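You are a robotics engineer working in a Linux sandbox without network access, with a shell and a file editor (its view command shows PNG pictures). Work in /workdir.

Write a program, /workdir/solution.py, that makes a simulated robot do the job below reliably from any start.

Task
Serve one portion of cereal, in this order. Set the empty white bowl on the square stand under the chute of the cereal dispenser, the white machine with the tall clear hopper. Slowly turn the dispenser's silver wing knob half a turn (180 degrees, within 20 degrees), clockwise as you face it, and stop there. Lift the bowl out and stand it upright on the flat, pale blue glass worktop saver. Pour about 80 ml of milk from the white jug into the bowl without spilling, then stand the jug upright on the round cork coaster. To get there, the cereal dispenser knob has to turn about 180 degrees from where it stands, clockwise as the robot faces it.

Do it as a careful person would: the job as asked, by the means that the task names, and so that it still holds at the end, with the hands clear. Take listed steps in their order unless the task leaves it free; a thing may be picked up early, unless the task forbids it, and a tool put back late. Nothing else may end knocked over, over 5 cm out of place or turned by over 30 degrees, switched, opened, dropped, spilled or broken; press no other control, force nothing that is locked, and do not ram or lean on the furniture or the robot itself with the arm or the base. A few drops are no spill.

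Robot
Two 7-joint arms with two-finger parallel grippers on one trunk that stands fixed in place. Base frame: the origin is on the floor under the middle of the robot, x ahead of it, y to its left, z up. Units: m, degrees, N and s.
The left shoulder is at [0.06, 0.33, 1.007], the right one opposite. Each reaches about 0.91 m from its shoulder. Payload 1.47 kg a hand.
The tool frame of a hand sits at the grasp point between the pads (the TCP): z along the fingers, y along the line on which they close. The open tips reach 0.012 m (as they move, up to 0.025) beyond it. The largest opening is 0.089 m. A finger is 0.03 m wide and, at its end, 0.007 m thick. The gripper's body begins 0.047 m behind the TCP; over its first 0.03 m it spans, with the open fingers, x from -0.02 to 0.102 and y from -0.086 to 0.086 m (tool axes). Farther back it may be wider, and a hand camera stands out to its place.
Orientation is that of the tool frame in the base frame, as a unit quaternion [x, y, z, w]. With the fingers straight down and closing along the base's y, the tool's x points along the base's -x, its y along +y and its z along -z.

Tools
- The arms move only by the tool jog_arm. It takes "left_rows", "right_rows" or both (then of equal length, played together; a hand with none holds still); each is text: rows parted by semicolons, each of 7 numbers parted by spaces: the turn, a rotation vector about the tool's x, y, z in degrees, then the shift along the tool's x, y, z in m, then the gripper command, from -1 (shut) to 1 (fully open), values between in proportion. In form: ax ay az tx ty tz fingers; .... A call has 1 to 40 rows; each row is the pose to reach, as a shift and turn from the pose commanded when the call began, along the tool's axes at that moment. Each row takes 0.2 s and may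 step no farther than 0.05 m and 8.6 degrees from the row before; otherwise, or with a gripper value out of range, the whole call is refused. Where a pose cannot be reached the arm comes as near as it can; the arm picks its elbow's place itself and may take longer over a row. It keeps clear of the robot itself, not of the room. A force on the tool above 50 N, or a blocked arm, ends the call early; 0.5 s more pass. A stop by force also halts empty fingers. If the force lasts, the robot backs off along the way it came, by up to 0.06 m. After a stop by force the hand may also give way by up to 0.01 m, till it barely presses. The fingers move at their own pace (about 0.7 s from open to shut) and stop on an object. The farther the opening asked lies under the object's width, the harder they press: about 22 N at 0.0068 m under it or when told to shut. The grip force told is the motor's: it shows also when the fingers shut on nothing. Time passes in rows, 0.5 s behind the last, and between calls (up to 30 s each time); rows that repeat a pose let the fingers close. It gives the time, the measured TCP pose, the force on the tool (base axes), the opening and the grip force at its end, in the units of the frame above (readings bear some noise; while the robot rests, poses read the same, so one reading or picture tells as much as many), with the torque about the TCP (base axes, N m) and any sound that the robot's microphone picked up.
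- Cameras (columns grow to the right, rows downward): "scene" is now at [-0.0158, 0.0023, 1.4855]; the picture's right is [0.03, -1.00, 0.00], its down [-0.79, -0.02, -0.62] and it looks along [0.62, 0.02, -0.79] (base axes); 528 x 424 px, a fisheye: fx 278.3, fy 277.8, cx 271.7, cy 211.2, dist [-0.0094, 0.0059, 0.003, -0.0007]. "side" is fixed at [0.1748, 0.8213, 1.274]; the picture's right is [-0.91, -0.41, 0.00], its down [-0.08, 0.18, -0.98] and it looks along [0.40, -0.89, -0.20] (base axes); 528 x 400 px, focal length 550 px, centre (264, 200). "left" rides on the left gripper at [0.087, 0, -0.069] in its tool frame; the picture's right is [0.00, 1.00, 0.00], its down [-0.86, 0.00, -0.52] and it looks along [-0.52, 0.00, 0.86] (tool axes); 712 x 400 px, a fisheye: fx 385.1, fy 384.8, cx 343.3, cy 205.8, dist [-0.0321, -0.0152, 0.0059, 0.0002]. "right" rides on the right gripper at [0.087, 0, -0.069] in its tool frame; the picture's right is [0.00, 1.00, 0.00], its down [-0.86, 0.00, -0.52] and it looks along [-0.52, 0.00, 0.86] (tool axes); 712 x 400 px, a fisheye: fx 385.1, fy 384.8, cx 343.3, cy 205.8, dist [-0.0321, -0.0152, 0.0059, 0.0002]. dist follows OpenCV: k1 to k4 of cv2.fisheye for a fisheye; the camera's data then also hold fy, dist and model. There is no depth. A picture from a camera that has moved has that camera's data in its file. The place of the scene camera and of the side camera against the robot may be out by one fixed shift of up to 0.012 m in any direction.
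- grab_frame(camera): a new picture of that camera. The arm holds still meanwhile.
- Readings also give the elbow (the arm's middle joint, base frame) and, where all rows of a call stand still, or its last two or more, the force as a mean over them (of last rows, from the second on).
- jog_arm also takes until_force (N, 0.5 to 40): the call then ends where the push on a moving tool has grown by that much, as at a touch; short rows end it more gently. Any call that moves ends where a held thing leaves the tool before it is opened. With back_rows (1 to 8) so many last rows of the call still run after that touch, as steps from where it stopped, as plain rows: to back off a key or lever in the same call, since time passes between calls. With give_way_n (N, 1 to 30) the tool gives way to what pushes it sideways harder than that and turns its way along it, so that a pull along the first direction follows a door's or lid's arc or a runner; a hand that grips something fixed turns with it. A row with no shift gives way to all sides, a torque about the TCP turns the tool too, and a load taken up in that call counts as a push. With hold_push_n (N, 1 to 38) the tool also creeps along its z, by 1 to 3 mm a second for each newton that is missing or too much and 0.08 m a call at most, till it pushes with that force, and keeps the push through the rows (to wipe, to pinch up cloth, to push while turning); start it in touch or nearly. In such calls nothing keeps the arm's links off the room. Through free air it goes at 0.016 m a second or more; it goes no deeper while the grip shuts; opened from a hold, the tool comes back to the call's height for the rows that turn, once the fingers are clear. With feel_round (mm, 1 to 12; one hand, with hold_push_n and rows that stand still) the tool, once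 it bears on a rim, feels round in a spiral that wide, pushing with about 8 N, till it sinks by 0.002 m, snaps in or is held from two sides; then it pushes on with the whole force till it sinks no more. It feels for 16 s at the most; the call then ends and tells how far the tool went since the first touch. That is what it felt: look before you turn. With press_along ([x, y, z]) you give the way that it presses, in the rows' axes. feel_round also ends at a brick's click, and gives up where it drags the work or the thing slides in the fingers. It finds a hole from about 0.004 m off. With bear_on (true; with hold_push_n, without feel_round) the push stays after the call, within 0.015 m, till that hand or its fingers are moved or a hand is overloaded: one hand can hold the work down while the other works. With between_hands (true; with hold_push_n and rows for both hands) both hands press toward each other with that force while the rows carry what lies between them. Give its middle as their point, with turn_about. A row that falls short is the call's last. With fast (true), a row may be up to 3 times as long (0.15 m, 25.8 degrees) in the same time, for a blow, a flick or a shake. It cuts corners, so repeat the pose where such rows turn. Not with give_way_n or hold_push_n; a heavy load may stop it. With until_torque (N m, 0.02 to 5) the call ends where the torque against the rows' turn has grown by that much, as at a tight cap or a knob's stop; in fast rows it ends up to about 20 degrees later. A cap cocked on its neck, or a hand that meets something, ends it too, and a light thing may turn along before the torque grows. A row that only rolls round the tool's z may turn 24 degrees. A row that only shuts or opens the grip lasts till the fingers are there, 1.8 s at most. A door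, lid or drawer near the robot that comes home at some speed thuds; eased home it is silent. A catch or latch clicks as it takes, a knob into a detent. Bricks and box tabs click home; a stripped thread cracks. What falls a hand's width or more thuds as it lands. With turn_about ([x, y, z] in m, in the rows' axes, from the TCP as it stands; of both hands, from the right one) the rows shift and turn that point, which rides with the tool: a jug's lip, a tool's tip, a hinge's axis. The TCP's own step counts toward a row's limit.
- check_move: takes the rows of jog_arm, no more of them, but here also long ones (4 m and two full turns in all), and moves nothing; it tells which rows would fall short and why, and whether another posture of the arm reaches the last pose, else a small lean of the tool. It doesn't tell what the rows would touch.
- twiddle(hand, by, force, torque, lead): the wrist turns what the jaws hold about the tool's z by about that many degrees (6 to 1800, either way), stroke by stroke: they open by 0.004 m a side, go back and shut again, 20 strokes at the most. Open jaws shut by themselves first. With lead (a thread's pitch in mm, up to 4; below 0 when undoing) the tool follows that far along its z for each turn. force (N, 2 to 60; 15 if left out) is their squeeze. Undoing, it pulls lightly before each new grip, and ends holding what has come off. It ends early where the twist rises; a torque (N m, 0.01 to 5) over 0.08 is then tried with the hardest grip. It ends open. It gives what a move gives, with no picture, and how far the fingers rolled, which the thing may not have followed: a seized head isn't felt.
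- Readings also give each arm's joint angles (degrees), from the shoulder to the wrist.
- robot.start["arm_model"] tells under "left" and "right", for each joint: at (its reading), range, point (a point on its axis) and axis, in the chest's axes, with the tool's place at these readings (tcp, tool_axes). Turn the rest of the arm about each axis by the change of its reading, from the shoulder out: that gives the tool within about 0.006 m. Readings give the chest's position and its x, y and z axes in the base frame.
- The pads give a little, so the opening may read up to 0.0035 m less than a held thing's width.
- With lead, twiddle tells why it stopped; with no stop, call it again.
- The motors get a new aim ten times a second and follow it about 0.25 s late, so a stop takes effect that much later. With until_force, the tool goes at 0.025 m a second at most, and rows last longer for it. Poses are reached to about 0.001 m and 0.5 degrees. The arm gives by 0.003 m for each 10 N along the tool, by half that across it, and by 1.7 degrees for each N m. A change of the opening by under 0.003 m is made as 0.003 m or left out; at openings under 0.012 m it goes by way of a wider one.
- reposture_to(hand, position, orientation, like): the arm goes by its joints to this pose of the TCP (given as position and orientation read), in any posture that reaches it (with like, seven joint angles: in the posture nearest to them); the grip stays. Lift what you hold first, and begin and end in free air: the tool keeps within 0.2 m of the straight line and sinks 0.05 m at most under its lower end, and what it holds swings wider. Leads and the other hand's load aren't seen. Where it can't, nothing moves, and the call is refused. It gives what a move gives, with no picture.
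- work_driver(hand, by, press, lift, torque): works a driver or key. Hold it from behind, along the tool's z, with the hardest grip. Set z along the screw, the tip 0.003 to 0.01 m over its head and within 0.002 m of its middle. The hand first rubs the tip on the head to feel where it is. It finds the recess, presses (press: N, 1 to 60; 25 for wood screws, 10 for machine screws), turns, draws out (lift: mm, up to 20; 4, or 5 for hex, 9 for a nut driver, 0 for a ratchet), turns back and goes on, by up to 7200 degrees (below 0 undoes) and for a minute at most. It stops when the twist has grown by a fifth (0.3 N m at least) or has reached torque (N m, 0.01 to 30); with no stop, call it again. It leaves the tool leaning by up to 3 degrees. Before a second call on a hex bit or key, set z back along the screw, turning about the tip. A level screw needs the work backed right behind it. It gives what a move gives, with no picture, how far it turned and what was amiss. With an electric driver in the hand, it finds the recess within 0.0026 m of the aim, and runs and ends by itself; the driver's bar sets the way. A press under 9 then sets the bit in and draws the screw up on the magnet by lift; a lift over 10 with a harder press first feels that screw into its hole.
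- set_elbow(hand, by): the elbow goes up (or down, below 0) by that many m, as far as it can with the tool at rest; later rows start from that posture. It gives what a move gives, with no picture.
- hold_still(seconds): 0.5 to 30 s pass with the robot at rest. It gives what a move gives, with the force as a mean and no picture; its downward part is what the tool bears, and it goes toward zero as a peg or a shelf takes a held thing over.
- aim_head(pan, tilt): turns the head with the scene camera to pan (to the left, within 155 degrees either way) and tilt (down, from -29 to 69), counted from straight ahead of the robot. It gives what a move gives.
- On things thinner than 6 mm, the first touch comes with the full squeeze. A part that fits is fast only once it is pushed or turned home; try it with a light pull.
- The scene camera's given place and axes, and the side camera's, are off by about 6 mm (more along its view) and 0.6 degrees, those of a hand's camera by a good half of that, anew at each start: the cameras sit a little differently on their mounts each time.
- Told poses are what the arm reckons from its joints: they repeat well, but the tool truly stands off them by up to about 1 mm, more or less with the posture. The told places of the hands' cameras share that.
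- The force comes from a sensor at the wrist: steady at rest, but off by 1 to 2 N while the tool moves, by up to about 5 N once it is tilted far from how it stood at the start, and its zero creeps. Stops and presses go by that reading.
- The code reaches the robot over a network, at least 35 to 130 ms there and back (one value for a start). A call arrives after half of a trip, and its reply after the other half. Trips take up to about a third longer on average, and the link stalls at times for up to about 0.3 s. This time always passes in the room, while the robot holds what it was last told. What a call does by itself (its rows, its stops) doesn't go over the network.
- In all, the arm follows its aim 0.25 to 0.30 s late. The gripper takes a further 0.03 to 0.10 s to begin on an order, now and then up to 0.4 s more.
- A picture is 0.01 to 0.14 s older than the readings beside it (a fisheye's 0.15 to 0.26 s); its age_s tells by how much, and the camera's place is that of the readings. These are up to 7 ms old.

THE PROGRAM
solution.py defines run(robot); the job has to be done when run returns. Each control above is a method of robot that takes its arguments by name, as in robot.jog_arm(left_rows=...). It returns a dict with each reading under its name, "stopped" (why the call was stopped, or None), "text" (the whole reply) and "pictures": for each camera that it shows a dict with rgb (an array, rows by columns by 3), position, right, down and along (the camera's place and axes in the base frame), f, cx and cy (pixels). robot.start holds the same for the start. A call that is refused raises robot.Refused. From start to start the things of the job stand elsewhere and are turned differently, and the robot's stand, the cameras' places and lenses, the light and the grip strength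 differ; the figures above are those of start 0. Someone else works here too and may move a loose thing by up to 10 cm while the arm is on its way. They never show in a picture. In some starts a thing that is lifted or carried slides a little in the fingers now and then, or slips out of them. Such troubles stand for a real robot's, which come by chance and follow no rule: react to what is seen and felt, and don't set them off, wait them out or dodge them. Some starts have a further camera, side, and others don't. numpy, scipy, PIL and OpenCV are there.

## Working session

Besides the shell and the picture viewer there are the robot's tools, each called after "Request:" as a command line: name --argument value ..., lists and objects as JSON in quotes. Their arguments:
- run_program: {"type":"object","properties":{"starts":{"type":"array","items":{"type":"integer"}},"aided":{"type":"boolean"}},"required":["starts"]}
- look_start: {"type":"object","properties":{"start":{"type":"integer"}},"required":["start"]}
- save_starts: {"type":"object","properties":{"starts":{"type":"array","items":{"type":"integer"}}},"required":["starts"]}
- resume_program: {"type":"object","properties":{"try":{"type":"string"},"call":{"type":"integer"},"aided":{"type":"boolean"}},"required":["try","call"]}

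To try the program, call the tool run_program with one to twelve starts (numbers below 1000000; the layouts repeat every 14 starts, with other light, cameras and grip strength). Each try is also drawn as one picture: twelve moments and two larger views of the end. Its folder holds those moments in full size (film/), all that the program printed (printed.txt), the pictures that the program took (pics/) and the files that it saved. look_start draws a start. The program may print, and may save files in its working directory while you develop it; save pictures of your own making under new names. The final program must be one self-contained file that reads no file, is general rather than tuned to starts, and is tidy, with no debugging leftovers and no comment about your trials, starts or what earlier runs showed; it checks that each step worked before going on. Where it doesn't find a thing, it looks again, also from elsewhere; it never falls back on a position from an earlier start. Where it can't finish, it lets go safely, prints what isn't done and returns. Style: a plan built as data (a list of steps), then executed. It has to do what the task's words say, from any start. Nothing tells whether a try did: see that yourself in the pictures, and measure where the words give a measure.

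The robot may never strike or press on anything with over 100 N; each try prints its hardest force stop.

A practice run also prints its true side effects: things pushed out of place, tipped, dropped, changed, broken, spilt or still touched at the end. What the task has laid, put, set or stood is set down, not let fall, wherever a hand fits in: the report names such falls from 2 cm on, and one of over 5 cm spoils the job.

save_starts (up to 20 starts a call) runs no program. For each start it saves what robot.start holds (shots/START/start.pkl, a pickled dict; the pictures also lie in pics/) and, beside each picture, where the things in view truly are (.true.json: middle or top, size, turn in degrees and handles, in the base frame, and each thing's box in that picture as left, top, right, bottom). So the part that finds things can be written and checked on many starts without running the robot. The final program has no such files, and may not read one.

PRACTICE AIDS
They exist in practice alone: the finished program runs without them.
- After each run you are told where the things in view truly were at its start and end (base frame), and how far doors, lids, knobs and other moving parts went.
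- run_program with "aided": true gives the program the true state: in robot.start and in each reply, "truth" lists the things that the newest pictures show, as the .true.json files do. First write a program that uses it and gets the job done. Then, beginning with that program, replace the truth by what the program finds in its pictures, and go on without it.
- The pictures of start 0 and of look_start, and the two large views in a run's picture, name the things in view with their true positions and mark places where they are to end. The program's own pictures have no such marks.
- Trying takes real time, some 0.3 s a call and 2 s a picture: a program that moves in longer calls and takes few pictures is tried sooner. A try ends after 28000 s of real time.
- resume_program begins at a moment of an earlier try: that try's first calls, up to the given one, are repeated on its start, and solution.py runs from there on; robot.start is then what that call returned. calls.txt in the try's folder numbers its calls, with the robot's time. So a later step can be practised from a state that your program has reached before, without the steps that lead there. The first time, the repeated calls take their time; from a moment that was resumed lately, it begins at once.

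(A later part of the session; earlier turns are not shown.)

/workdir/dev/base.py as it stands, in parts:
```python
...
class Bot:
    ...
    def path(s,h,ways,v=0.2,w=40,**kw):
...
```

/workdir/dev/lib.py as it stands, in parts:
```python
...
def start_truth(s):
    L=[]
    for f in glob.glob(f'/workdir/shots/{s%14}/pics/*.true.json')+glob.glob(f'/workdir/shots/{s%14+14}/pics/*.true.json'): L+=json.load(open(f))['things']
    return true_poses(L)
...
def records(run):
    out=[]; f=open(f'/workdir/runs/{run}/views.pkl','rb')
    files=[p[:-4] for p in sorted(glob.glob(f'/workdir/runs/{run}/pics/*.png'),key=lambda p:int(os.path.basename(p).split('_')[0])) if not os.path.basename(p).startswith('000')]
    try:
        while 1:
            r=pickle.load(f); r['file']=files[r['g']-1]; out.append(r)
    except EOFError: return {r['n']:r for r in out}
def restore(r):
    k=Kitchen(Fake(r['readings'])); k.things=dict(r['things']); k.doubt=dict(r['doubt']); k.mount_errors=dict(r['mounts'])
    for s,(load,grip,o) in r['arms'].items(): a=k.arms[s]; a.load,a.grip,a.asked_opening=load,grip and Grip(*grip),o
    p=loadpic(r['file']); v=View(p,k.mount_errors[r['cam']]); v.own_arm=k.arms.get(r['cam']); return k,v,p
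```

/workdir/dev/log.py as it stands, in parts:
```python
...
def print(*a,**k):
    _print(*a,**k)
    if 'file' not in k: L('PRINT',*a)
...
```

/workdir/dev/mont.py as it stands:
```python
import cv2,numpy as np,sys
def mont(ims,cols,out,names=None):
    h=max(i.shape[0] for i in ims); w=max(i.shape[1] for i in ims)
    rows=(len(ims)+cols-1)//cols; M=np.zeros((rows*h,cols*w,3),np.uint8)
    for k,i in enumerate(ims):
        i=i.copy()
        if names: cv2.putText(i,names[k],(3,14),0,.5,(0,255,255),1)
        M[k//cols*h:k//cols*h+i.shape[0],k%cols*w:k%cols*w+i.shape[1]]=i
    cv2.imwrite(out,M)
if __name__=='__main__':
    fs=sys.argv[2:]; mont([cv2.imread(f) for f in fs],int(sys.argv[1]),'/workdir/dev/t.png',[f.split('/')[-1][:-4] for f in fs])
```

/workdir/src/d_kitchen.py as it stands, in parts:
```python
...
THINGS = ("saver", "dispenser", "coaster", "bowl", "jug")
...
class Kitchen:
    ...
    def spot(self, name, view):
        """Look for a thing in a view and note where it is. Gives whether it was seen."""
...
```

```bash
cd /workdir && cat src/e_routes.py
```

```text
# ---------------------------------------------------------------- choosing grips and ways

# tool: the tool's pose in the thing's frame. opening: of the fingers on their way in.
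# width: what they read when they hold it. back: how far they draw back to be clear of it.
Grip = namedtuple("Grip", "tool opening width back cost")
Goal = namedtuple("Goal", "pose cost")
Way = namedtuple("Way", "cost grip errand path posture")

LIFT = 0.014
REST_POSTURE = np.array([-30.0, -44, -15, 131, 23, 60, -51])


def rim_grip(sweep):
    """The bowl's wall between the fingers, which come down it at a slant, so that the hand fits beside the chute."""
    wall = shift((0.072, 0, BOWL_HEIGHT)) @ spin(Y, BOWL_LEAN) @ shift(-0.007 * Z)
    return Grip(wall @ spin(X, 180 + sweep) @ spin(Z, -90 * np.sign(sweep)), 0.023, 0.0068, 0.05, 0)


def top_grip(heading, pitch):
    """The jug from above, between its spout and its handle."""
    stand_off = np.interp(abs(pitch - 90), (20, 45), (0, 0.005))
    tool = shift((JUG_HEIGHT - 0.024) * Z) @ pointing(heading, pitch) @ shift(-stand_off * Z)
    return Grip(tool, OPEN, 0.073, 0.07, abs(pitch - 70) / 12)


def side_grip(heading):
    """The jug round its middle, from the side that rises when it pours."""
    return Grip(shift(0.055 * Z) @ pointing(heading, 15) @ shift(-0.004 * Z), OPEN, 0.072, 0.08, abs(heading - 35) / 4)


CARRYING_GRIPS = {"bowl": [rim_grip(sweep) for sweep in (-50, 50)],
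                  "jug": [top_grip(heading, pitch) for heading in (42, 138, 222, 318)
                          for pitch in (48, 58, 70, 85, 100, 115)]}
POURING_GRIPS = [side_grip(heading) for heading in (27, 35, 43)]

# While the jug tilts, its lip nears the bowl's middle and sinks: tilt, distance, height over the bowl's foot.
POURING_ARC = np.array([(0, 0.097, 0.118), (20, 0.064, 0.128), (35, 0.04, 0.123), (50, 0.028, 0.113), (76, 0.024, 0.092)])


def pouring(bowl, heading, tilt):
    """The jug's pose at this tilt, when it pours into the bowl along the heading."""
    distance, height = (np.interp(tilt, POURING_ARC[:, 0], column) for column in POURING_ARC.T[1:])
    return upright(place_of(bowl), heading - 90) @ shift((0, -distance, height)) @ spin(X, -tilt) @ shift(-LIP)


def way_in(tool, back):
    """Tool poses high over, near to and at a grip."""
    high = tool @ shift(-(back + 0.06) * Z)
    high[2, 3] = max(high[2, 3], WORKTOP + 0.16)
    return [high, tool @ shift(-back * Z), tool]


def haul(start, goal, turn, bend):
    """A thing's poses on a low, bent way that turns it in the middle: out, half way, in, over the goal, on it."""
    a, b, yaw = place_of(start), place_of(goal), yaw_of(start)
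    a[2] = b[2] = max(b[2], WORKTOP + COASTER_TOP, min(a[2] - LIFT, WORKTOP + STAND_TOP)) + LIFT
    leg = unit(b - a) * min(0.11, np.linalg.norm(b - a) / 2.5)
    out, into = a + moved(spin(Z, bend), leg), b - moved(spin(Z, -bend), leg)
    return [upright(out, yaw), upright((out + into) / 2, yaw + turn / 2), upright(into, yaw + turn),
            upright(b, yaw + turn), goal]


def lifted(pose):
    return upright((*pose[:2, 3], max(pose[2, 3], WORKTOP + COASTER_TOP) + LIFT), yaw_of(pose))


def squeeze_cost(gaps):
    return np.where(gaps > 0.002, 700 * np.maximum(0.02 - gaps, 0), np.inf)


def end_costs(arm, room, grip, poses):
    """How tight and how far out it is to take or leave a thing at each of these poses."""
    ways = np.array([way_in(pose @ grip.tool, grip.back) for pose in poses])
    stretch = np.linalg.norm(ways[:, 2, :3, 3] - 0.247 * ways[:, 2, :3, 2] - arm.linkage.points[0], axis=1)
    awkward = 60 * np.maximum(stretch - 0.58, 0) + 60 * np.maximum(0.33 - stretch, 0) + np.where(stretch > 0.7, np.inf, 0)
    camera_low = 5 * np.maximum(-ways[:, 2, 2, 0], 0)
    return squeeze_cost(room.sweep(subdivided(ways, 4)[:, 2:], hand_points(grip.opening)).min(axis=1)) + awkward + camera_low


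def swing_gaps(arm, room, postures):
    """The least gap that hand and arm keep on a swing by the joints to each of these postures."""
    vias = np.linspace(arm.posture, postures, 14, axis=1)[:, 1:].reshape(-1, 7)
    hand = room.sweep(arm.linkage.forward(vias)[0], hand_points(OPEN)[::2])
    links = room.gap(arm.linkage.bones(vias)).min(axis=1) - Linkage.LINK_RADIUS
    return np.minimum(hand, links).reshape(len(postures), -1).min(axis=1)


def postures_for(kitchen, arm, routes):
    """For each route of tool poses, the cost of following it and the best posture to begin in."""
    room = kitchen.obstacles(arm)
    if arm.load:
        room = kitchen.obstacles(arm, leaving_out=arm.load)
        postures = np.tile(arm.posture, (len(routes), 1))
        return arm.linkage.follow(subdivided(routes, 4), postures, room), postures
    seeds = np.array([[arm.posture, *arm.linkage.seeds(route[0])] for route in routes])
    owners = np.repeat(np.arange(len(routes)), seeds.shape[1])
    postures, miss = arm.linkage.solve(routes[owners, 0], seeds.reshape(-1, 7), 22, tidy=0.15)
    costs = np.full(len(postures), np.inf)
    alive = np.flatnonzero((miss < 0.002) & (arm.linkage.margin(postures) > 5))
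    if len(alive):
        costs[alive] = (arm.linkage.follow(subdivided(routes, 4)[owners[alive]], postures[alive], room)
                        + 0.01 * np.abs(postures[alive] - arm.posture).max(axis=1))
    alive = np.flatnonzero(np.isfinite(costs))
    if len(alive):
        costs[alive] += squeeze_cost(swing_gaps(arm, room, postures[alive]) - 0.012)
    best = costs.reshape(len(routes), -1).argmin(axis=1) + np.arange(len(routes)) * seeds.shape[1]
    return costs[best], postures[best]


def rough_ways(kitchen, arm, name, grips, goals, errands):
    """All combinations of grip, goal and way whose two ends leave room for the hand, the likeliest first."""
    room, thing = kitchen.obstacles(arm, leaving_out=name), kitchen.things[name]
    starts = [thing]
    if name == "bowl" and not arm.load:
        starts = [thing @ spin(Z, yaw - yaw_of(thing)) for yaw in range(5, 360, 10)]
    options = []
    for grip in [arm.grip] if arm.load else grips:
        picks = np.zeros(1) if arm.load else end_costs(arm, room, grip, starts) + grip.cost
        places = end_costs(arm, room, grip, [goal.pose for goal in goals]) + [goal.cost for goal in goals]
        for i, j in np.argwhere(np.isfinite(picks[:, None] + places)):
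            for key, errand in errands.items():
                turn = wrapped(yaw_of(goals[j].pose) - yaw_of([starts[i], *errand][-1]))
                for turn, bend in itertools.product({turn, turn - 360 * np.sign(turn)}, (0, 40, -40, 75, -75)):
                    if abs(turn) < 250:
                        cost = picks[i] + places[j] + abs(turn) / 50 + abs(bend) / 25
                        options.append((cost, grip, key, starts[i], goals[j].pose, turn, bend))
    return sorted(options, key=lambda option: option[0])


def choose_way(kitchen, arm, name, grips, goals, errands=None):
    """The best way for an arm to bring a thing to one of the goals, by one of the errands (lists of poses)."""
    errands = errands or {None: []}
    options = rough_ways(kitchen, arm, name, grips, goals, errands)
    room, air = (kitchen.obstacles(arm, leaving_out=name, ground=ground) for ground in (True, False))
    load = np.vstack([edge_points(part, 0.03) for part in BULK[name]])
    best = Way(np.inf, None, None, None, None)
    for first in range(0, min(len(options), 1200), 40):
        batch = options[first:first + 40]
        if best.cost < batch[0][0] + 8 + first / 20:
            break
        ways, routes = [], []
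        for cost, grip, key, start, goal, turn, bend in batch:
            path = [start, start if arm.load else lifted(start), *errands[key]]
            path = np.array(path + haul(path[-1], goal, turn, bend))
            carried = subdivided(path[None], 4)[0]
            cost += squeeze_cost(air.sweep(carried[4:-4], load).min() + 0.004)
            cost += squeeze_cost(room.sweep(carried[4:-4] @ grip.tool, hand_points(grip.width)).min())
            if cost < best.cost:
                tools = list(path @ grip.tool)
                coming = [] if arm.load else way_in(tools[0], grip.back)[:2]
                routes.append(coming + tools + way_in(tools[-1], grip.back)[1::-1])
                ways.append(Way(cost, grip, key, path, None))
        if ways:
            for way, cost, posture in zip(ways, *postures_for(kitchen, arm, np.array(routes))):
                if way.cost + cost < best.cost:
                    best = way._replace(cost=way.cost + cost, posture=posture)
    if best.grip is None:
        raise NoWay(f"the {arm.side} arm has no clear way with the {name}")
    return best


def parking_places(kitchen):
    """Near the saver's front right corner, best with the spout towards the saver's middle."""
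    return [Goal(kitchen.things["saver"] @ upright((x, y, SAVER_TOP), -13 + turn), cost + (abs(turn) / 14) ** 1.6)
            for x, y, cost in ((-0.085, -0.15, 0), (-0.05, -0.15, 2), (-0.095, -0.11, 4))
            for turn in (0, -12, 12, -25, 25, -60, 60, -100, 100)]


def stand_places(kitchen):
    return [Goal(kitchen.things["dispenser"] @ upright((0, 0, STAND_TOP), yaw), 0) for yaw in range(5, 360, 10)]


def saver_places(kitchen):
    return [Goal(kitchen.things["saver"] @ upright((x, y, SAVER_TOP), yaw), cost)
            for x, y, cost in ((-0.01, 0.02, 0), (-0.01, 0.06, 6), (0.03, 0.02, 8)) for yaw in range(0, 360, 20)]


def coaster_places(kitchen):
    return [Goal(kitchen.things["coaster"] @ upright((0, 0, COASTER_TOP), yaw), 0) for yaw in range(0, 360, 15)]


def pouring_errands(kitchen):
    tilts = (0, 20, 35, 52, 70, 52, 35, 20, 0)
    return {heading: [pouring(kitchen.things["bowl"], heading, tilt) for tilt in tilts] for heading in range(45, 136, 15)}
```

```bash
cd /workdir && cat src/f_steps.py
```

```text
# ---------------------------------------------------------------- handling things

def rest_pose(arm):
    return shift((0.36, 0.55 * arm.sign, 1.2)) @ pointing(0, 45)


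def retire(kitchen, arm):
    """Bring an empty hand to its rest beside the work place, by way of free air."""
    room = kitchen.obstacles(arm)
    for _ in range(8):
        if np.linalg.norm(place_of(arm.pose) - place_of(rest_pose(arm))) < 0.01:
            return
        posture = arm.linkage.solve(rest_pose(arm)[None], REST_POSTURE[None], 15)[0]
        if swing_gaps(arm, room, posture)[0] > 0.025:
            arm.swing(posture[0], rest_pose(arm))
            return
        directions = unit(np.array([Z - 0.5 * X, -X + 0.5 * Z, -arm.pose[:3, 2], Z + arm.sign * Y, Z]))
        steps = np.array([[shift(way * length) @ arm.pose for length in (0, 0.015, 0.03, 0.06)] for way in directions])
        merits = np.minimum(room.sweep(steps[:, 1:], hand_points(arm.asked_opening)), 0.05).sum(axis=1)
        reached = arm.linkage.follow(steps, np.tile(arm.posture, (len(steps), 1)), Obstacles([]))
        arm.move([steps[np.argmax(merits - 0.001 * np.minimum(reached, 500)), -1]], speed=0.1)
    raise Trouble(f"the {arm.side} arm found no way back to its rest")


def survey(kitchen):
    """See where all things stand, with the scene camera, and from elsewhere if one is missing."""
    names = [name for name in THINGS if name not in [arm.load for arm in kitchen.arms.values()]]
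    missing = kitchen.glance(names, ["scene", *kitchen.arms])
    for arm in kitchen.arms.values():
        for y, heading in ((0.3, -20), (0.12, 0)):
            if missing and not arm.load:
                pose = shift((0.42, y * arm.sign, 1.22)) @ pointing(heading * arm.sign, 32)
                arm.move([pose])
                missing = kitchen.glance(missing, [arm.side])
                arm.move([rest_pose(arm)])
    for name in missing:
        kitchen.things.pop(name, None)
    missing = kitchen.glance(missing, ["scene", *kitchen.arms])
    if missing:
        raise Trouble("cannot find the " + " and the ".join(missing))


def has_moved(name, before, now, distance=0.015):
    return apart(before, now) > distance or YAW_SLACK[name] and abs(wrapped(yaw_of(now) - yaw_of(before))) > 8


def close_in(kitchen, arm, name, way):
    """From high over the grip to the grip itself, looking on the way. Gives False if things have moved."""
    planned = dict(kitchen.things)
    for stop in (1, 2):
        if name in kitchen.glance([name, "dispenser"], [arm.side]):
            raise Trouble(f"the {name} is no longer where it was")
        if any(has_moved(other, planned[other], kitchen.things[other]) for other in (name, "dispenser")):
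            arm.move([way_in(way.path[0] @ way.grip.tool, way.grip.back)[0]], speed=0.1)
            return False
        thing = kitchen.things[name]
        if name == "bowl":
            thing = kitchen.things[name] = thing @ spin(Z, yaw_of(way.path[0]) - yaw_of(thing))
        target = way_in(thing @ way.grip.tool, way.grip.back)[stop]
        if stop == 1:
            arm.move([target], speed=0.1)
        else:
            arm.move([target @ shift(-(way.grip.back - 0.005) * Z), target], speed=0.025, until_force=6)
    return True


def check_hold(kitchen, arm):
    """Make sure that the load is still in the fingers, and see how it sits there."""
    name, view = arm.load, kitchen.view(arm.side)
    if not holds(arm):
        raise Trouble(f"the {name} slipped out of the fingers")
    sighting = kitchen.sight_load(arm, view)
    if merit(sighting) < 0.5:
        raise Trouble(f"cannot see how the {name} sits in the fingers")
    arm.grip = arm.grip._replace(tool=inverse(sighting.pose) @ arm.pose)
    kitchen.things[name] = sighting.pose
    return view


def holds(arm):
    return arm.load and -0.5 * arm.grip.width < arm.opening - arm.grip.width < 0.008


def bring(arm, poses, **pace):
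    """Move the load through these poses."""
    arm.move([pose @ arm.grip.tool for pose in poses], **pace)


def take(kitchen, arm, name, grips, goals, errands=lambda kitchen: None):
    """Pick a thing up with a grip that suits the whole way to its goal."""
    for _ in range(4):
        way = choose_way(kitchen, arm, name, grips, goals(kitchen), errands(kitchen))
        arm.fingers(way.grip.opening)
        arm.swing(way.posture, way_in(way.path[0] @ way.grip.tool, way.grip.back)[0])
        if close_in(kitchen, arm, name, way):
            break
    else:
        raise Trouble(f"the {name} does not stay in one place")
    arm.load, arm.grip = name, way.grip
    arm.fingers(0)
    if not holds(arm):
        raise Trouble(f"the fingers missed the {name}")
    bring(arm, [lifted(kitchen.things[name])], speed=0.04, rate=10)


def set_down(kitchen, arm, goal):
    """Lower the load upright until it is felt to stand, then let go and draw back."""
    name, grip = arm.load, arm.grip
    if not arm.jog(between([arm.pose, shift(-0.012 * Z) @ goal @ grip.tool], 0.003, 2), until_force=2.2):
        raise Trouble(f"felt nothing under the {name}")
    standing = arm.pose @ inverse(grip.tool)
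    if not holds(arm) or standing[2, 3] > goal[2, 3] + 0.008:
        raise Trouble(f"the {name} did not come down on its place")
    kitchen.things[name], kitchen.doubt[name] = upright((*standing[:2, 3], goal[2, 3]), yaw_of(standing)), 0.004
    let_go(arm)


def let_go(arm):
    arm.fingers(arm.grip.opening)
    arm.load = None
    high, near, _ = way_in(arm.pose, arm.grip.back)
    arm.move([near], speed=0.05)
    arm.move([high], speed=0.1)


def put(kitchen, arm, support, goals):
    """Carry the load to one of the goals on the support, watching both on the way."""
    name = arm.load
    for _ in range(4):
        kitchen.spot(support, check_hold(kitchen, arm))
        kitchen.glance([other for other in THINGS if other != name], ["scene"])
        way, planned = choose_way(kitchen, arm, name, None, goals(kitchen)), kitchen.things[support]
        bring(arm, way.path[2:-2], speed=0.1, rate=28)
        if not kitchen.spot(support, check_hold(kitchen, arm)):
            kitchen.glance([support], ["scene"])
        if not has_moved(support, planned, kitchen.things[support]):
            break
    else:
        raise Trouble(f"the {support} does not stay in one place")
    over, goal = kitchen.things[support] @ inverse(planned) @ way.path[-2:]
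    bring(arm, [way.path[-3], over], speed=0.06, rate=20)
    check_hold(kitchen, arm)
    bring(arm, [shift(0.008 * Z) @ goal], speed=0.04, rate=10)
    set_down(kitchen, arm, goal)


def free_hand(kitchen, arm):
    """After a mishap: stand the load where it is, if it is still held, and draw the hand back."""
    if holds(arm):
        place = kitchen.standing(arm.pose @ inverse(arm.grip.tool))
        arm.jog(between([arm.pose, lifted(place) @ arm.grip.tool, shift(-0.02 * Z) @ place @ arm.grip.tool], 0.004, 3),
                until_force=3)
    if arm.load:
        kitchen.things[arm.load] = kitchen.standing(arm.pose @ inverse(arm.grip.tool))
        kitchen.doubt[arm.load] = 0.02
        let_go(arm)
    elif arm.asked_opening == 0 or kitchen.obstacles(arm).sweep(arm.pose, hand_points(arm.asked_opening)) < 0.015:
        arm.fingers(arm.asked_opening or KNOB_OPENING)
        arm.move([arm.pose @ shift(-0.06 * Z)], speed=0.05)
    retire(kitchen, arm)


# ---------------------------------------------------------------- the steps

KNOB_OPENING, WING_WIDTH = 0.036, 0.012
POURING_LAG = 2.5                # degrees past the geometric tilt at which the milk stops running


def get_ready(kitchen):
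    """Rest the arms, and true up the hand cameras on the fingers and the scene camera on the saver."""
    kitchen.call("aim_head", **HEAD)
    for arm in kitchen.arms.values():
        retire(kitchen, arm)
        arm.fingers(OPEN)
        for lean in (0, 10, 20):
            arm.move([rest_pose(arm) @ spin(Y, -lean)])
            kitchen.mount_errors[arm.side] = np.eye(4)
            error = mount_error(kitchen.view(arm.side), FINGERS, arm.pose, (0.0025, 0.0025, 0.004, 0.25, 0.25, 0.25))
            if error is not None:
                kitchen.mount_errors[arm.side] = error
                break
    survey(kitchen)
    scene, rough = kitchen.view("scene"), kitchen.things["saver"]
    if not kitchen.glance(["saver"], ["right", "left"]):
        told, saver = scene.camera @ inverse(kitchen.mount_errors["scene"]), kitchen.things["saver"]
        scene.camera = saver @ inverse(rough) @ scene.camera
        error = mount_error(kitchen.view_of("saver", scene), LOOKS["saver"], saver, (0.006, 0.006, 0.009, 0.5, 0.5, 0.5))
        kitchen.mount_errors["scene"] = inverse(told) @ scene.camera @ (np.eye(4) if error is None else error)
        for name in THINGS[1:]:
            kitchen.things[name] = saver @ inverse(rough) @ kitchen.things[name]


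def carry(kitchen, side, name, support, goals):
    arm = kitchen.arms[side]
    if arm.load != name:
        take(kitchen, arm, name, CARRYING_GRIPS[name], goals)
    put(kitchen, arm, support, goals)
    retire(kitchen, arm)


def knob_route(dispenser, wing, turn):
    """Tool poses high before, near to and on the wing, through the turn, and back."""
    on = dispenser @ shift(KNOB - 0.009 * X) @ pointing(0, 0)
    high = shift(0.045 * Z) @ on @ shift(-0.13 * Z) @ spin(Y, -12)
    turning = [on @ spin(Z, wing + share * turn) for share in (0, 0.25, 0.5, 0.75, 1)]
    return [high, turning[0] @ shift(-0.06 * Z), *turning, turning[-1] @ shift(-0.08 * Z)]


def turn_knob(kitchen, side, degrees):
    arm = kitchen.arms[side]
    route = knob_route(kitchen.things["dispenser"], 0, degrees - kitchen.turned)
    if kitchen.obstacles(arm, leaving_out="dispenser").sweep(np.array(route), hand_points(KNOB_OPENING)).min() < 0.005:
        raise NoWay("there is no room to turn the knob")
    costs, postures = postures_for(kitchen, arm, np.array([route]))
    if not np.isfinite(costs[0]):
        raise NoWay(f"the {side} arm cannot turn the knob")
    arm.fingers(KNOB_OPENING)
    arm.swing(postures[0], route[0])
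    wings = []
    for stop in (1, 2):
        view = kitchen.view(side)
        for name in ("dispenser", "bowl"):
            kitchen.spot(name, view)
        wings.append(wing_angle(view, kitchen.things["dispenser"]))
        if wings[-1] is None or abs(wrapped(2 * (wings[-1] - wings[0]))) > 16:
            raise Trouble("cannot make out how the knob stands")
        if not bowl_on_stand(kitchen):
            raise Trouble("the bowl is not under the chute")
        route = knob_route(kitchen.things["dispenser"], wings[-1], degrees - kitchen.turned)
        if stop == 1:
            arm.move([route[1] @ spin(Z, -wings[-1])], speed=0.1)
    arm.move([route[1]])
    arm.move([route[2]], speed=0.025, until_force=6)
    arm.fingers(0)
    while kitchen.turned < degrees - 3:
        if abs(arm.opening - WING_WIDTH) > 0.004:
            raise Trouble("the fingers do not hold the knob's wing")
        before, stroke = arm.pose, min(90, degrees - kitchen.turned)
        stopped = arm.jog(between([before, before @ spin(Z, stroke)], 1, 3), until_torque=1.0)
        kitchen.turned += turn_between(before, arm.pose)[2]
        if stopped:
            raise Trouble("the knob sticks")
    arm.call("hold_still", seconds=1)
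    arm.fingers(KNOB_OPENING)
    arm.move([arm.pose @ shift(-0.08 * Z)], speed=0.06)
    retire(kitchen, arm)


def measure_milk(kitchen, arm):
    """ml in the upright jug, from two pictures that agree."""
    levels = []
    for _ in range(5):
        arm.call("hold_still", seconds=0.5)
        view = check_hold(kitchen, arm)
        level = milk_level(kitchen.view_of("jug", view), kitchen.things["jug"])
        if level is not None:
            if levels and abs(level - levels[-1]) < 0.0012:
                return milk_below(0, (level + levels[-1]) / 2 * Z)
            levels.append(level)
    raise Trouble("cannot see how much milk is in the jug")


def tilt_that_leaves(volume):
    tilts = np.arange(80, 19, -2.0)
    return float(np.interp(volume, [milk_below(tilt, LIP - 0.0035 * Y) for tilt in tilts], tilts))


def tip_jug(kitchen, arm, heading, first_drop, last_drop):
    """Tilt the jug over the bowl, slowly while the milk runs, and right it again. Gives the tilt it reached."""
    bowl = kitchen.things["bowl"]
    arc = [tilt for tilt in POURING_ARC[1:, 0] if tilt < first_drop - 10] + [first_drop - 6]
    try:
        bring(arm, [pouring(bowl, heading, tilt) for tilt in arc], speed=0.08, rate=18)
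        kitchen.spot("bowl", check_hold(kitchen, arm))
        if has_moved("bowl", bowl, kitchen.things["bowl"]):
            raise Trouble("the bowl has moved")
        bring(arm, [pouring(bowl, heading, tilt) for tilt in np.linspace(arc[-1], last_drop - 4, 4)], speed=0.04, rate=5)
        check_hold(kitchen, arm)
        bring(arm, [pouring(bowl, heading, last_drop)], speed=0.04, rate=5)
        arm.call("hold_still", seconds=1.5)
        check_hold(kitchen, arm)
        return tilt_of(kitchen.things["jug"])
    finally:
        if holds(arm):
            tilt = tilt_of(arm.pose @ inverse(arm.grip.tool))
            bring(arm, [pouring(bowl, heading, back) for back in POURING_ARC[::-1, 0] if back < tilt + 0.01], speed=0.08, rate=18)


def pour(kitchen, side, volume):
    arm = kitchen.arms[side]
    if arm.load != "jug":
        take(kitchen, arm, "jug", POURING_GRIPS, coaster_places, pouring_errands)
    kitchen.spot("bowl", check_hold(kitchen, arm))
    heading = choose_way(kitchen, arm, "jug", None, coaster_places(kitchen), pouring_errands(kitchen)).errand
    bring(arm, [pouring(kitchen.things["bowl"], heading, 0)], speed=0.08, rate=25)
    kitchen.milk.append(measure_milk(kitchen, arm))
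    lag = POURING_LAG
    for _ in range(3):
        if milk_poured(kitchen) > volume - 7:
            return
        if kitchen.glance(["bowl"], [side, "scene"]) or not bowl_on_saver(kitchen):
            raise Trouble("the bowl is not on the saver")
        first, last = (tilt_that_leaves(left) + lag for left in (kitchen.milk[-1], kitchen.milk[0] - volume + 1))
        reached = tip_jug(kitchen, arm, heading, first, last)
        kitchen.milk.append(measure_milk(kitchen, arm))
        lag = np.clip(reached - tilt_that_leaves(kitchen.milk[-1]), 0, 7)


# ---------------------------------------------------------------- what has to hold after them

def stands_on(kitchen, name, support, half_sizes):
    """Whether a thing stands free and upright within this far of its support's middle."""
    if name in [arm.load for arm in kitchen.arms.values()]:
        return False
    own = inverse(kitchen.things[support]) @ kitchen.things[name]
    return tilt_of(own) < 6 and np.all(np.abs(own[:2, 3]) < half_sizes)


def knob_is_clear(kitchen):
    return apart(kitchen.things["jug"], kitchen.things["dispenser"] @ shift(-0.15 * X)) > 0.3


def jug_is_handy(kitchen):
    return knob_is_clear(kitchen) and -28 < yaw_of(kitchen.things["jug"]) < 18


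def bowl_on_stand(kitchen):
    return stands_on(kitchen, "bowl", "dispenser", (0.018, 0.016))


def cereal_served(kitchen):
    return abs(kitchen.turned - TURN) < 10


def bowl_on_saver(kitchen):
    return stands_on(kitchen, "bowl", "saver", (0.085, 0.145))


def milk_poured(kitchen):
    return kitchen.milk[0] - kitchen.milk[-1] if kitchen.milk else 0.0


def milk_served(kitchen):
    return milk_poured(kitchen) > MILK - 10


def jug_on_coaster(kitchen):
    return stands_on(kitchen, "jug", "coaster", (0.014, 0.014))


# ---------------------------------------------------------------- the plan

TURN, MILK = 180, 80

# needs: results of earlier steps that have to hold still when this one begins.
Step = namedtuple("Step", "title action arguments result needs")

PLAN = [
    Step("move the jug out of the way of the knob", carry, ("right", "jug", "saver", parking_places), jug_is_handy, ()),
    Step("set the bowl on the stand", carry, ("left", "bowl", "dispenser", stand_places), bowl_on_stand, ()),
    Step("turn the knob half a turn", turn_knob, ("left", TURN), cereal_served, (bowl_on_stand,)),
    Step("stand the bowl on the saver", carry, ("right", "bowl", "saver", saver_places), bowl_on_saver, ()),
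    Step("pour the milk", pour, ("right", MILK), milk_served, (bowl_on_saver,)),
    Step("stand the jug on the coaster", carry, ("right", "jug", "coaster", coaster_places), jug_on_coaster, (bowl_on_saver,)),
]
TRIES = 5


def clear_hands(kitchen):
    for arm in kitchen.arms.values():
        try:
            free_hand(kitchen, arm)
        except Trouble as trouble:
            print(f"clearing the {arm.side} hand: {trouble}")


def carry_out(kitchen, step):
    """Work at a step until its result holds. Gives whether it does."""
    for attempt in range(TRIES + 1):
        try:
            if not any(arm.load for arm in kitchen.arms.values()):
                survey(kitchen)
            if step.result(kitchen):
                return True
            if attempt == TRIES:
                break
            for earlier in PLAN:
                if earlier.result in step.needs and not earlier.result(kitchen):
                    clear_hands(kitchen)
                    if not carry_out(kitchen, earlier):
                        return False
            step.action(kitchen, *step.arguments)
        except Trouble as trouble:
            print(f"{step.title}: {trouble}")
            clear_hands(kitchen)
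    return False


def run(robot):
    kitchen = Kitchen(robot)
    get_ready(kitchen)
    for number, step in enumerate(PLAN):
        if not carry_out(kitchen, step):
            clear_hands(kitchen)
            print("not done:", "; ".join(step.title for step in PLAN[number:]))
            return
    print(f"done: knob turned by {kitchen.turned:.0f} degrees, {milk_poured(kitchen):.0f} ml of milk poured")
```

```bash
cd /workdir && cat dev/lib.py dev/log.py dev/ed.py dev/build.sh dev/m.sh dev/true.py; ls runs
```

```text
import glob,json,pickle,sys,time,os
for f in sorted(glob.glob('/workdir/src/*.py')): exec(compile(open(f).read(),f,'exec'))
np.set_printoptions(precision=4,suppress=True,linewidth=170)
from mont import mont
def loadpic(path):
    c=json.load(open(path+'.json'))
    c={k:(np.array(v) if isinstance(v,list) else v) for k,v in c.items()}
    c['rgb']=cv2.imread(path+'.png')[:,:,::-1].copy(); return c
def true_poses(things):
    T={}
    for t in things:
        n=t['name']
        if n=='cereal bowl': T['bowl']=upright([*t['centre'][:2],t['centre'][2]-.0285])
        if n=='milk jug': T['jug']=upright([*t['centre'][:2],t['centre'][2]-.05],t['yaw'])@shift([-.0215,0,0])
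        if n=='cork coaster': T['coaster']=upright([*t['centre'][:2],.905])
        if n=='glass worktop saver': T['saver']=upright([*t['centre'][:2],.905],t['yaw']+90)
        if n=='cereal dispenser stand': T['dispenser']=upright([*t['top'][:2],.905],t['yaw']+90)
    return T
def start_truth(s):
    L=[]
    for f in glob.glob(f'/workdir/shots/{s%14}/pics/*.true.json')+glob.glob(f'/workdir/shots/{s%14+14}/pics/*.true.json'): L+=json.load(open(f))['things']
    return true_poses(L)
def tool_from_cam(pic):
    C=View(pic).camera
    M=shift([.087,0,-.069]); M[:3,:3]=np.array([[0,1,0],[-.856,0,-.517],[-.517,0,.856]]).T
    return C@inverse(M)
def draw(pic,view,items,s=2,crop=None):
    im=cv2.resize(pic['rgb'][:,:,::-1],None,fx=s,fy=s,interpolation=cv2.INTER_CUBIC)
    allp=[]
    for look,pose in items:
        p,n=view.outline(look.parts,pose,blockers=look.blockers); uv=view.pixels(p); fr=view.is_free(uv); allp.append(uv)
        for a,f in zip((uv+.5)*s-.5,fr): cv2.circle(im,tuple(np.round(a*8).astype(int).tolist()),8,(0,0,255) if f else (255,128,0),-1,cv2.LINE_AA,3)
    if crop:
        a=np.vstack(allp); lo=np.maximum(a.min(0)-crop,0)*s; hi=(a.max(0)+crop)*s
        im=im[int(lo[1]):int(hi[1]),int(lo[0]):int(hi[0])]
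    return im
def calibrate0(pic,tool):
    view=View(pic); own=inverse(view.camera)@tool; view.camera=np.eye(4)
    look=Look([moved(own,p) for p in FINGER_ENDS],[moved(own,p) for p in FINGER_LINKS],BLACK)
    return inverse(fit(view,look,np.eye(4),(.0022,.0022,.004,.25,.25,.25)).pose)
def tiles(ims,cols):
    H=max(i.shape[0] for i in ims);W=max(i.shape[1] for i in ims)
    ims=[np.pad(i if i.ndim==3 else np.dstack([i]*3),((0,H-i.shape[0]+2),(0,W-i.shape[1]+2),(0,0))) for i in ims]
    ims+=[ims[0]*0]*(-len(ims)%cols)
    cv2.imwrite('/workdir/dev/t.png',np.vstack([np.hstack(ims[i:i+cols]) for i in range(0,len(ims),cols)]))
class Fake:
    class Refused(Exception): pass
    def __init__(s,start): s.start=start
def offline(d):
    k=Kitchen(Fake(d['readings'])); return k
def oview(k,d):
    v=View(d['pic'],k.mount_errors[d['cam']]); v.own_arm=k.arms.get(d['cam']); k.arms['left'].readings.update(d['readings']); return v
def set_posture(arm,q):
    T=arm.linkage.forward(np.array(q,float)[None])[0][0]
    arm.readings.update({f'{arm.side}_position':place_of(T),f'{arm.side}_orientation':Rotation.from_matrix(T[:3,:3]).as_quat(),f'{arm.side}_joint angles':list(q)})
def sim_kitchen(s):
    k=Kitchen(Fake(pickle.load(open(f'/workdir/shots/{s}/start.pkl','rb')))); k.things=start_truth(s)
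    for a in k.arms.values(): set_posture(a,a.linkage.solve(rest_pose(a)[None],REST_POSTURE[None],20)[0][0])
    return k
def describe(w):
    G=w.grip.tool; a,b=w.path[0]@G,w.path[-1]@G
    f=lambda T:f"({bearing(T[:3,2]):.0f},{np.degrees(-np.arcsin(T[2,2])):.0f},{'up' if T[2,0]>.2 else 'dn' if T[2,0]<-.2 else 'lv'})"
    return f"c{w.cost:.0f} g{w.grip.cost:.1f} e{w.errand} {f(a)}>{f(b)} yaw{yaw_of(w.path[-1]):.0f} q{w.posture.round().astype(int).tolist()}"
def records(run):
    out=[]; f=open(f'/workdir/runs/{run}/views.pkl','rb')
    files=[p[:-4] for p in sorted(glob.glob(f'/workdir/runs/{run}/pics/*.png'),key=lambda p:int(os.path.basename(p).split('_')[0])) if not os.path.basename(p).startswith('000')]
    try:
        while 1:
            r=pickle.load(f); r['file']=files[r['g']-1]; out.append(r)
    except EOFError: return {r['n']:r for r in out}
def restore(r):
    k=Kitchen(Fake(r['readings'])); k.things=dict(r['things']); k.doubt=dict(r['doubt']); k.mount_errors=dict(r['mounts'])
    for s,(load,grip,o) in r['arms'].items(): a=k.arms[s]; a.load,a.grip,a.asked_opening=load,grip and Grip(*grip),o
    p=loadpic(r['file']); v=View(p,k.mount_errors[r['cam']]); v.own_arm=k.arms.get(r['cam']); return k,v,p


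# ---- dev logging
import traceback
_log=open('log.txt','w'); _dump=open('views.pkl','wb'); _K=[]; _T={}; _data=[]
def L(*a): print(f"[{_K[0].arms['left'].readings['clock']:.0f}]" if _K else '',*a,file=_log,flush=True)
def _e(name,pose):
    if name not in _T: return ''
    d=(pose-_T[name])[:3,3]*1000
    return f"err({d[0]:.0f},{d[1]:.0f},{d[2]:.0f}"+(f",{wrapped(yaw_of(pose)-yaw_of(_T[name])):.0f}d)" if YAW_SLACK[name] else ')')
def _wrap(owner,name,after):
    f=owner[name] if isinstance(owner,dict) else getattr(owner,name)
    def g(*a,**k):
        r=f(*a,**k); after(r,*a,**k); return r
    owner.__setitem__(name,g) if isinstance(owner,dict) else setattr(owner,name,g)
_wrap(Kitchen,'__init__',lambda r,k,robot:_K.append(k))
_N=[0]; _G=[0]; _knob=[0]; _tilt={}
def _call(r,arm,control,**k):
    _N[0]+=1
    if 'truth' in r and control=='grab_frame':
        _T.update(true_poses(r['truth'])); _tilt.update({t['name'].split()[-1]:t.get('tilt') for t in r['truth']})
    if 'truth' in r:
        for t in r['truth']:
            if 'knob' in t['name'] and abs(t['now']-_knob[0])>1: _knob[0]=t['now']; L(f"   #{_N[0]} KNOB",t['now'])
    if control=='grab_frame': _G[0]+=1
    if control in('jog_arm','reposture_to'):
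        L(f"   #{_N[0]} {control[:3]} {arm.side[0]}",np.round(arm.reading('position'),3).tolist(),'q',np.round(arm.posture).astype(int).tolist(),'F',arm.reading('wrist_force'),'w',arm.opening,(r['stopped'] or '')[:90],r.get('sound') or '')
_wrap(Arm,'call',_call)
def _view(r,k,camera):
    r.tag=f"#{_N[0]} {camera}"
    rd={a:b for a,b in k.arms['left'].readings.items() if a not in('pictures','text')}
    pickle.dump(dict(n=_N[0],g=_G[0],cam=camera,readings=rd,things=dict(k.things),doubt=dict(k.doubt),mounts=dict(k.mount_errors),true=dict(_T),tilt=dict(_tilt),
        arms={s:(a.load,a.grip and tuple(a.grip),a.asked_opening) for s,a in k.arms.items()}),_dump); _dump.flush()
_wrap(Kitchen,'view',_view)
_last=[None]
def _fit(r,*a,**k): _last.append(r)
_wrap(globals(),'fit',_fit)
def _spot(r,k,name,view):
    b=max([x for x in _last if x] or [Sighting(0,0,0)],key=merit); n=len(_last); _last.clear()
    L(f" {view.tag} spot {name} {r} sup{b.support:.2f} seen{b.seen:.2f} n{n}",_e(name,k.things[name]) if name in k.things else '',np.round(place_of(k.things[name]),3).tolist() if name in k.things else '')
_wrap(Kitchen,'spot',_spot)
def _hold(r,k,arm):
    _last[:]=[x for x in _last if x]; P=k.things[arm.load]; L(f" {r.tag} hold {arm.load}",f"{_last[0].support:.2f}/{_last[0].seen:.2f} best {max(b.support for b in _last):.2f} n{len(_last)}",_e(arm.load,P),f"tilt {tilt_of(P):.1f} true {_tilt.get(arm.load)} grip",np.round(place_of(arm.grip.tool)*1000).tolist()); _last.clear()
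_wrap(globals(),'check_hold',_hold)
def describe(w):
    G=w.grip.tool; a,b=w.path[0]@G,w.path[-1]@G
    f=lambda T:f"({bearing(T[:3,2]):.0f},{np.degrees(-np.arcsin(T[2,2])):.0f},{'up' if T[2,0]>.2 else 'dn' if T[2,0]<-.2 else 'lv'})"
    return f"c{w.cost:.0f} g{w.grip.cost:.1f} e{w.errand} {f(a)}>{f(b)} yaw{yaw_of(w.path[-1]):.0f} q{w.posture.round().astype(int).tolist()}"
_wrap(globals(),'choose_way',lambda r,k,arm,name,*a:L('WAY',arm.side,name,describe(r)))
for _n in('milk_level','wing_angle','measure_milk','tip_jug','cereal_share'): _wrap(globals(),_n,lambda r,*a,_n=_n:L(_n.upper(),r,a[2:] if _n=='tip_jug' else ''))
_wrap(globals(),'mount_error',lambda r,*a:L('MOUNT',None if r is None else (place_of(r)*1000).round(1),f"{_last[-1].support:.2f}"))
_wrap(globals(),'carry_out',lambda r,k,step:L('STEP',step.title,r))
_print=print
def print(*a,**k):
    _print(*a,**k)
    if 'file' not in k: L('PRINT',*a)
_run=run
def run(robot):
    try: _run(robot)
    except Exception as e:
        L('CRASH',traceback.format_exc()); _print('CRASH',repr(e)[:150])
def sub(f,a,b,n=1):
    s=open(f).read(); assert s.count(a)>=1,(f,a); open(f,'w').write(s.replace(a,b) if n==0 else s.replace(a,b,n))
def span(f,a,b,new):
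    s=open(f).read(); i=s.index(a); j=s.index(b,i) if b else len(s); open(f,'w').write(s[:i]+new+s[j:])
A,B,C,D,E,F=['/workdir/src/'+n for n in('a_geometry.py','b_vision.py','c_arms.py','d_kitchen.py','e_routes.py','f_steps.py')]
#!/bin/bash
cd /workdir; if [ "$1" = final ]; then cat src/*.py > solution.py; else cat src/*.py dev/true.py dev/log.py $@ > solution.py; fi; python3 -m py_compile solution.py; wc -l solution.py
#!/bin/bash
# usage: m.sh cols scale files
c=$1; s=$2; shift; shift
python3 /workdir/dev/mont.py $c "$@" && python3 -c "
import cv2; i=cv2.imread('/workdir/dev/t.png'); cv2.imwrite('/workdir/dev/t.png',cv2.resize(i,None,fx=$s,fy=$s,interpolation=cv2.INTER_AREA))"
import pickle, time
np.set_printoptions(precision=4,suppress=True,linewidth=170)
def true_poses(things):
    T={}
    for t in things:
        n=t['name']
        if n=='cereal bowl': T['bowl']=upright([*t['centre'][:2],t['centre'][2]-.0285])
        if n=='milk jug': T['jug']=upright([*t['centre'][:2],t['centre'][2]-.05],t['yaw'])@shift([-.0215,0,0])
        if n=='cork coaster': T['coaster']=upright([*t['centre'][:2],.905])
        if n=='glass worktop saver': T['saver']=upright([*t['centre'][:2],.905],t['yaw']+90)
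        if n=='cereal dispenser stand': T['dispenser']=upright([*t['top'][:2],.905],t['yaw']+90)
    return T
002_start0
003_start0
004_start0
005_start0
006_start0
007_start21
007_start22
007_start23
007_start24
007_start25
007_start26
008_start0
008_start1
008_start2
008_start3
009_start3
010_start0
010_start10
010_start11
010_start12
010_start13
010_start15
010_start4
010_start5
010_start6
010_start7
010_start8
010_start9
```

```bash
cd /workdir && cat > dev/t24.py <<'E'
from lib import *
# global search on the first scene picture of every run
runs=sys.argv[1:] or [os.path.basename(p) for p in sorted(glob.glob('/workdir/runs/0*')) if os.path.exists(p+'/views.pkl')]
for run in runs:
    try: R=records(run)
    except Exception as e: print(run,'x',e); continue
    rs=[r for r in R.values() if r['cam']=='scene']
    if not rs: continue
    r=rs[0]
    k,v,p=restore(r); k.things={}; k.doubt={}
    T=start_truth(int(run.split('start')[1]))
    out=[]; t0=time.time()
    for n in THINGS:
        S=[]
        of=k.seek
        def f(*a): 
            s=of(*a); S.append(s); return s
        k.seek=f
        ok=k.spot(n,v); del k.seek
        b=max(S,key=merit)
        e=(b.pose-T[n])[:2,3]*1000
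        out.append(f"{n[:3]} {'' if ok else 'NO '}{b.support:.2f}/{b.seen:.2f} ({e[0]:.0f},{e[1]:.0f})")
    print(run,' | '.join(out),f'{time.time()-t0:.1f}s')
E
python3 dev/t24.py
```

```text
010_start0 sav 0.99/1.00 (7,6) | dis 0.83/1.00 (7,6) | coa 0.96/1.00 (5,6) | bow 0.97/1.00 (4,7) | jug 0.97/0.63 (2,6) 5.4s
010_start10 sav 0.99/1.00 (10,9) | dis 0.86/1.00 (13,10) | coa 0.96/1.00 (8,6) | bow 0.93/1.00 (7,19) | jug 0.98/0.81 (6,11) 5.4s
010_start11 sav 0.99/1.00 (5,-4) | dis 0.82/1.00 (6,-4) | coa 0.91/1.00 (6,-5) | bow 0.96/1.00 (2,-3) | jug 0.97/0.66 (2,-5) 5.3s
010_start12 sav 0.98/1.00 (-8,1) | dis 0.98/1.00 (-3,-2) | coa 0.87/1.00 (-5,0) | bow 0.97/1.00 (0,-2) | jug 0.98/0.92 (-3,-1) 5.2s
010_start13 sav 0.99/1.00 (-2,-5) | dis 0.88/1.00 (8,-4) | coa 0.95/1.00 (-2,-5) | bow 0.97/1.00 (5,3) | jug 0.98/0.82 (-1,-1) 5.1s
010_start15 sav 0.99/1.00 (10,-6) | dis 0.82/1.00 (11,-3) | coa 0.96/1.00 (8,-6) | bow 0.94/1.00 (8,0) | jug 0.97/0.63 (7,-5) 4.9s
010_start4 sav 0.99/1.00 (0,2) | dis 0.93/1.00 (7,4) | coa 0.96/1.00 (-0,2) | bow 0.97/1.00 (7,10) | jug 0.93/0.67 (1,5) 4.8s
010_start5 sav 0.66/1.00 (16,-13) | dis 0.85/1.00 (20,-11) | coa 0.96/1.00 (11,-17) | bow 0.97/1.00 (14,-5) | jug 0.97/0.70 (11,-11) 5.2s
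010_start6 sav 0.99/1.00 (13,-9) | dis 0.92/1.00 (18,-8) | coa 0.95/1.00 (12,-9) | bow 0.97/1.00 (14,-6) | jug 0.97/0.79 (12,-7) 5.3s
010_start7 sav 0.99/1.00 (1,-7) | dis 0.85/1.00 (-2,-9) | coa 0.95/1.00 (2,-7) | bow 0.97/1.00 (-5,-15) | jug 0.95/0.70 (-2,-9) 5.4s
010_start8 sav NO 0.53/1.00 (23,8) | dis 0.62/1.00 (-256,-274) | coa 0.91/0.45 (18,5) | bow 0.97/1.00 (20,19) | jug 0.94/1.00 (17,9) 5.5s
010_start9 sav 0.99/1.00 (-9,-2) | dis 0.82/1.00 (-6,-0) | coa 0.96/1.00 (-7,-2) | bow 0.97/1.00 (-8,1) | jug 0.98/0.81 (-9,-0) 5.3s
```

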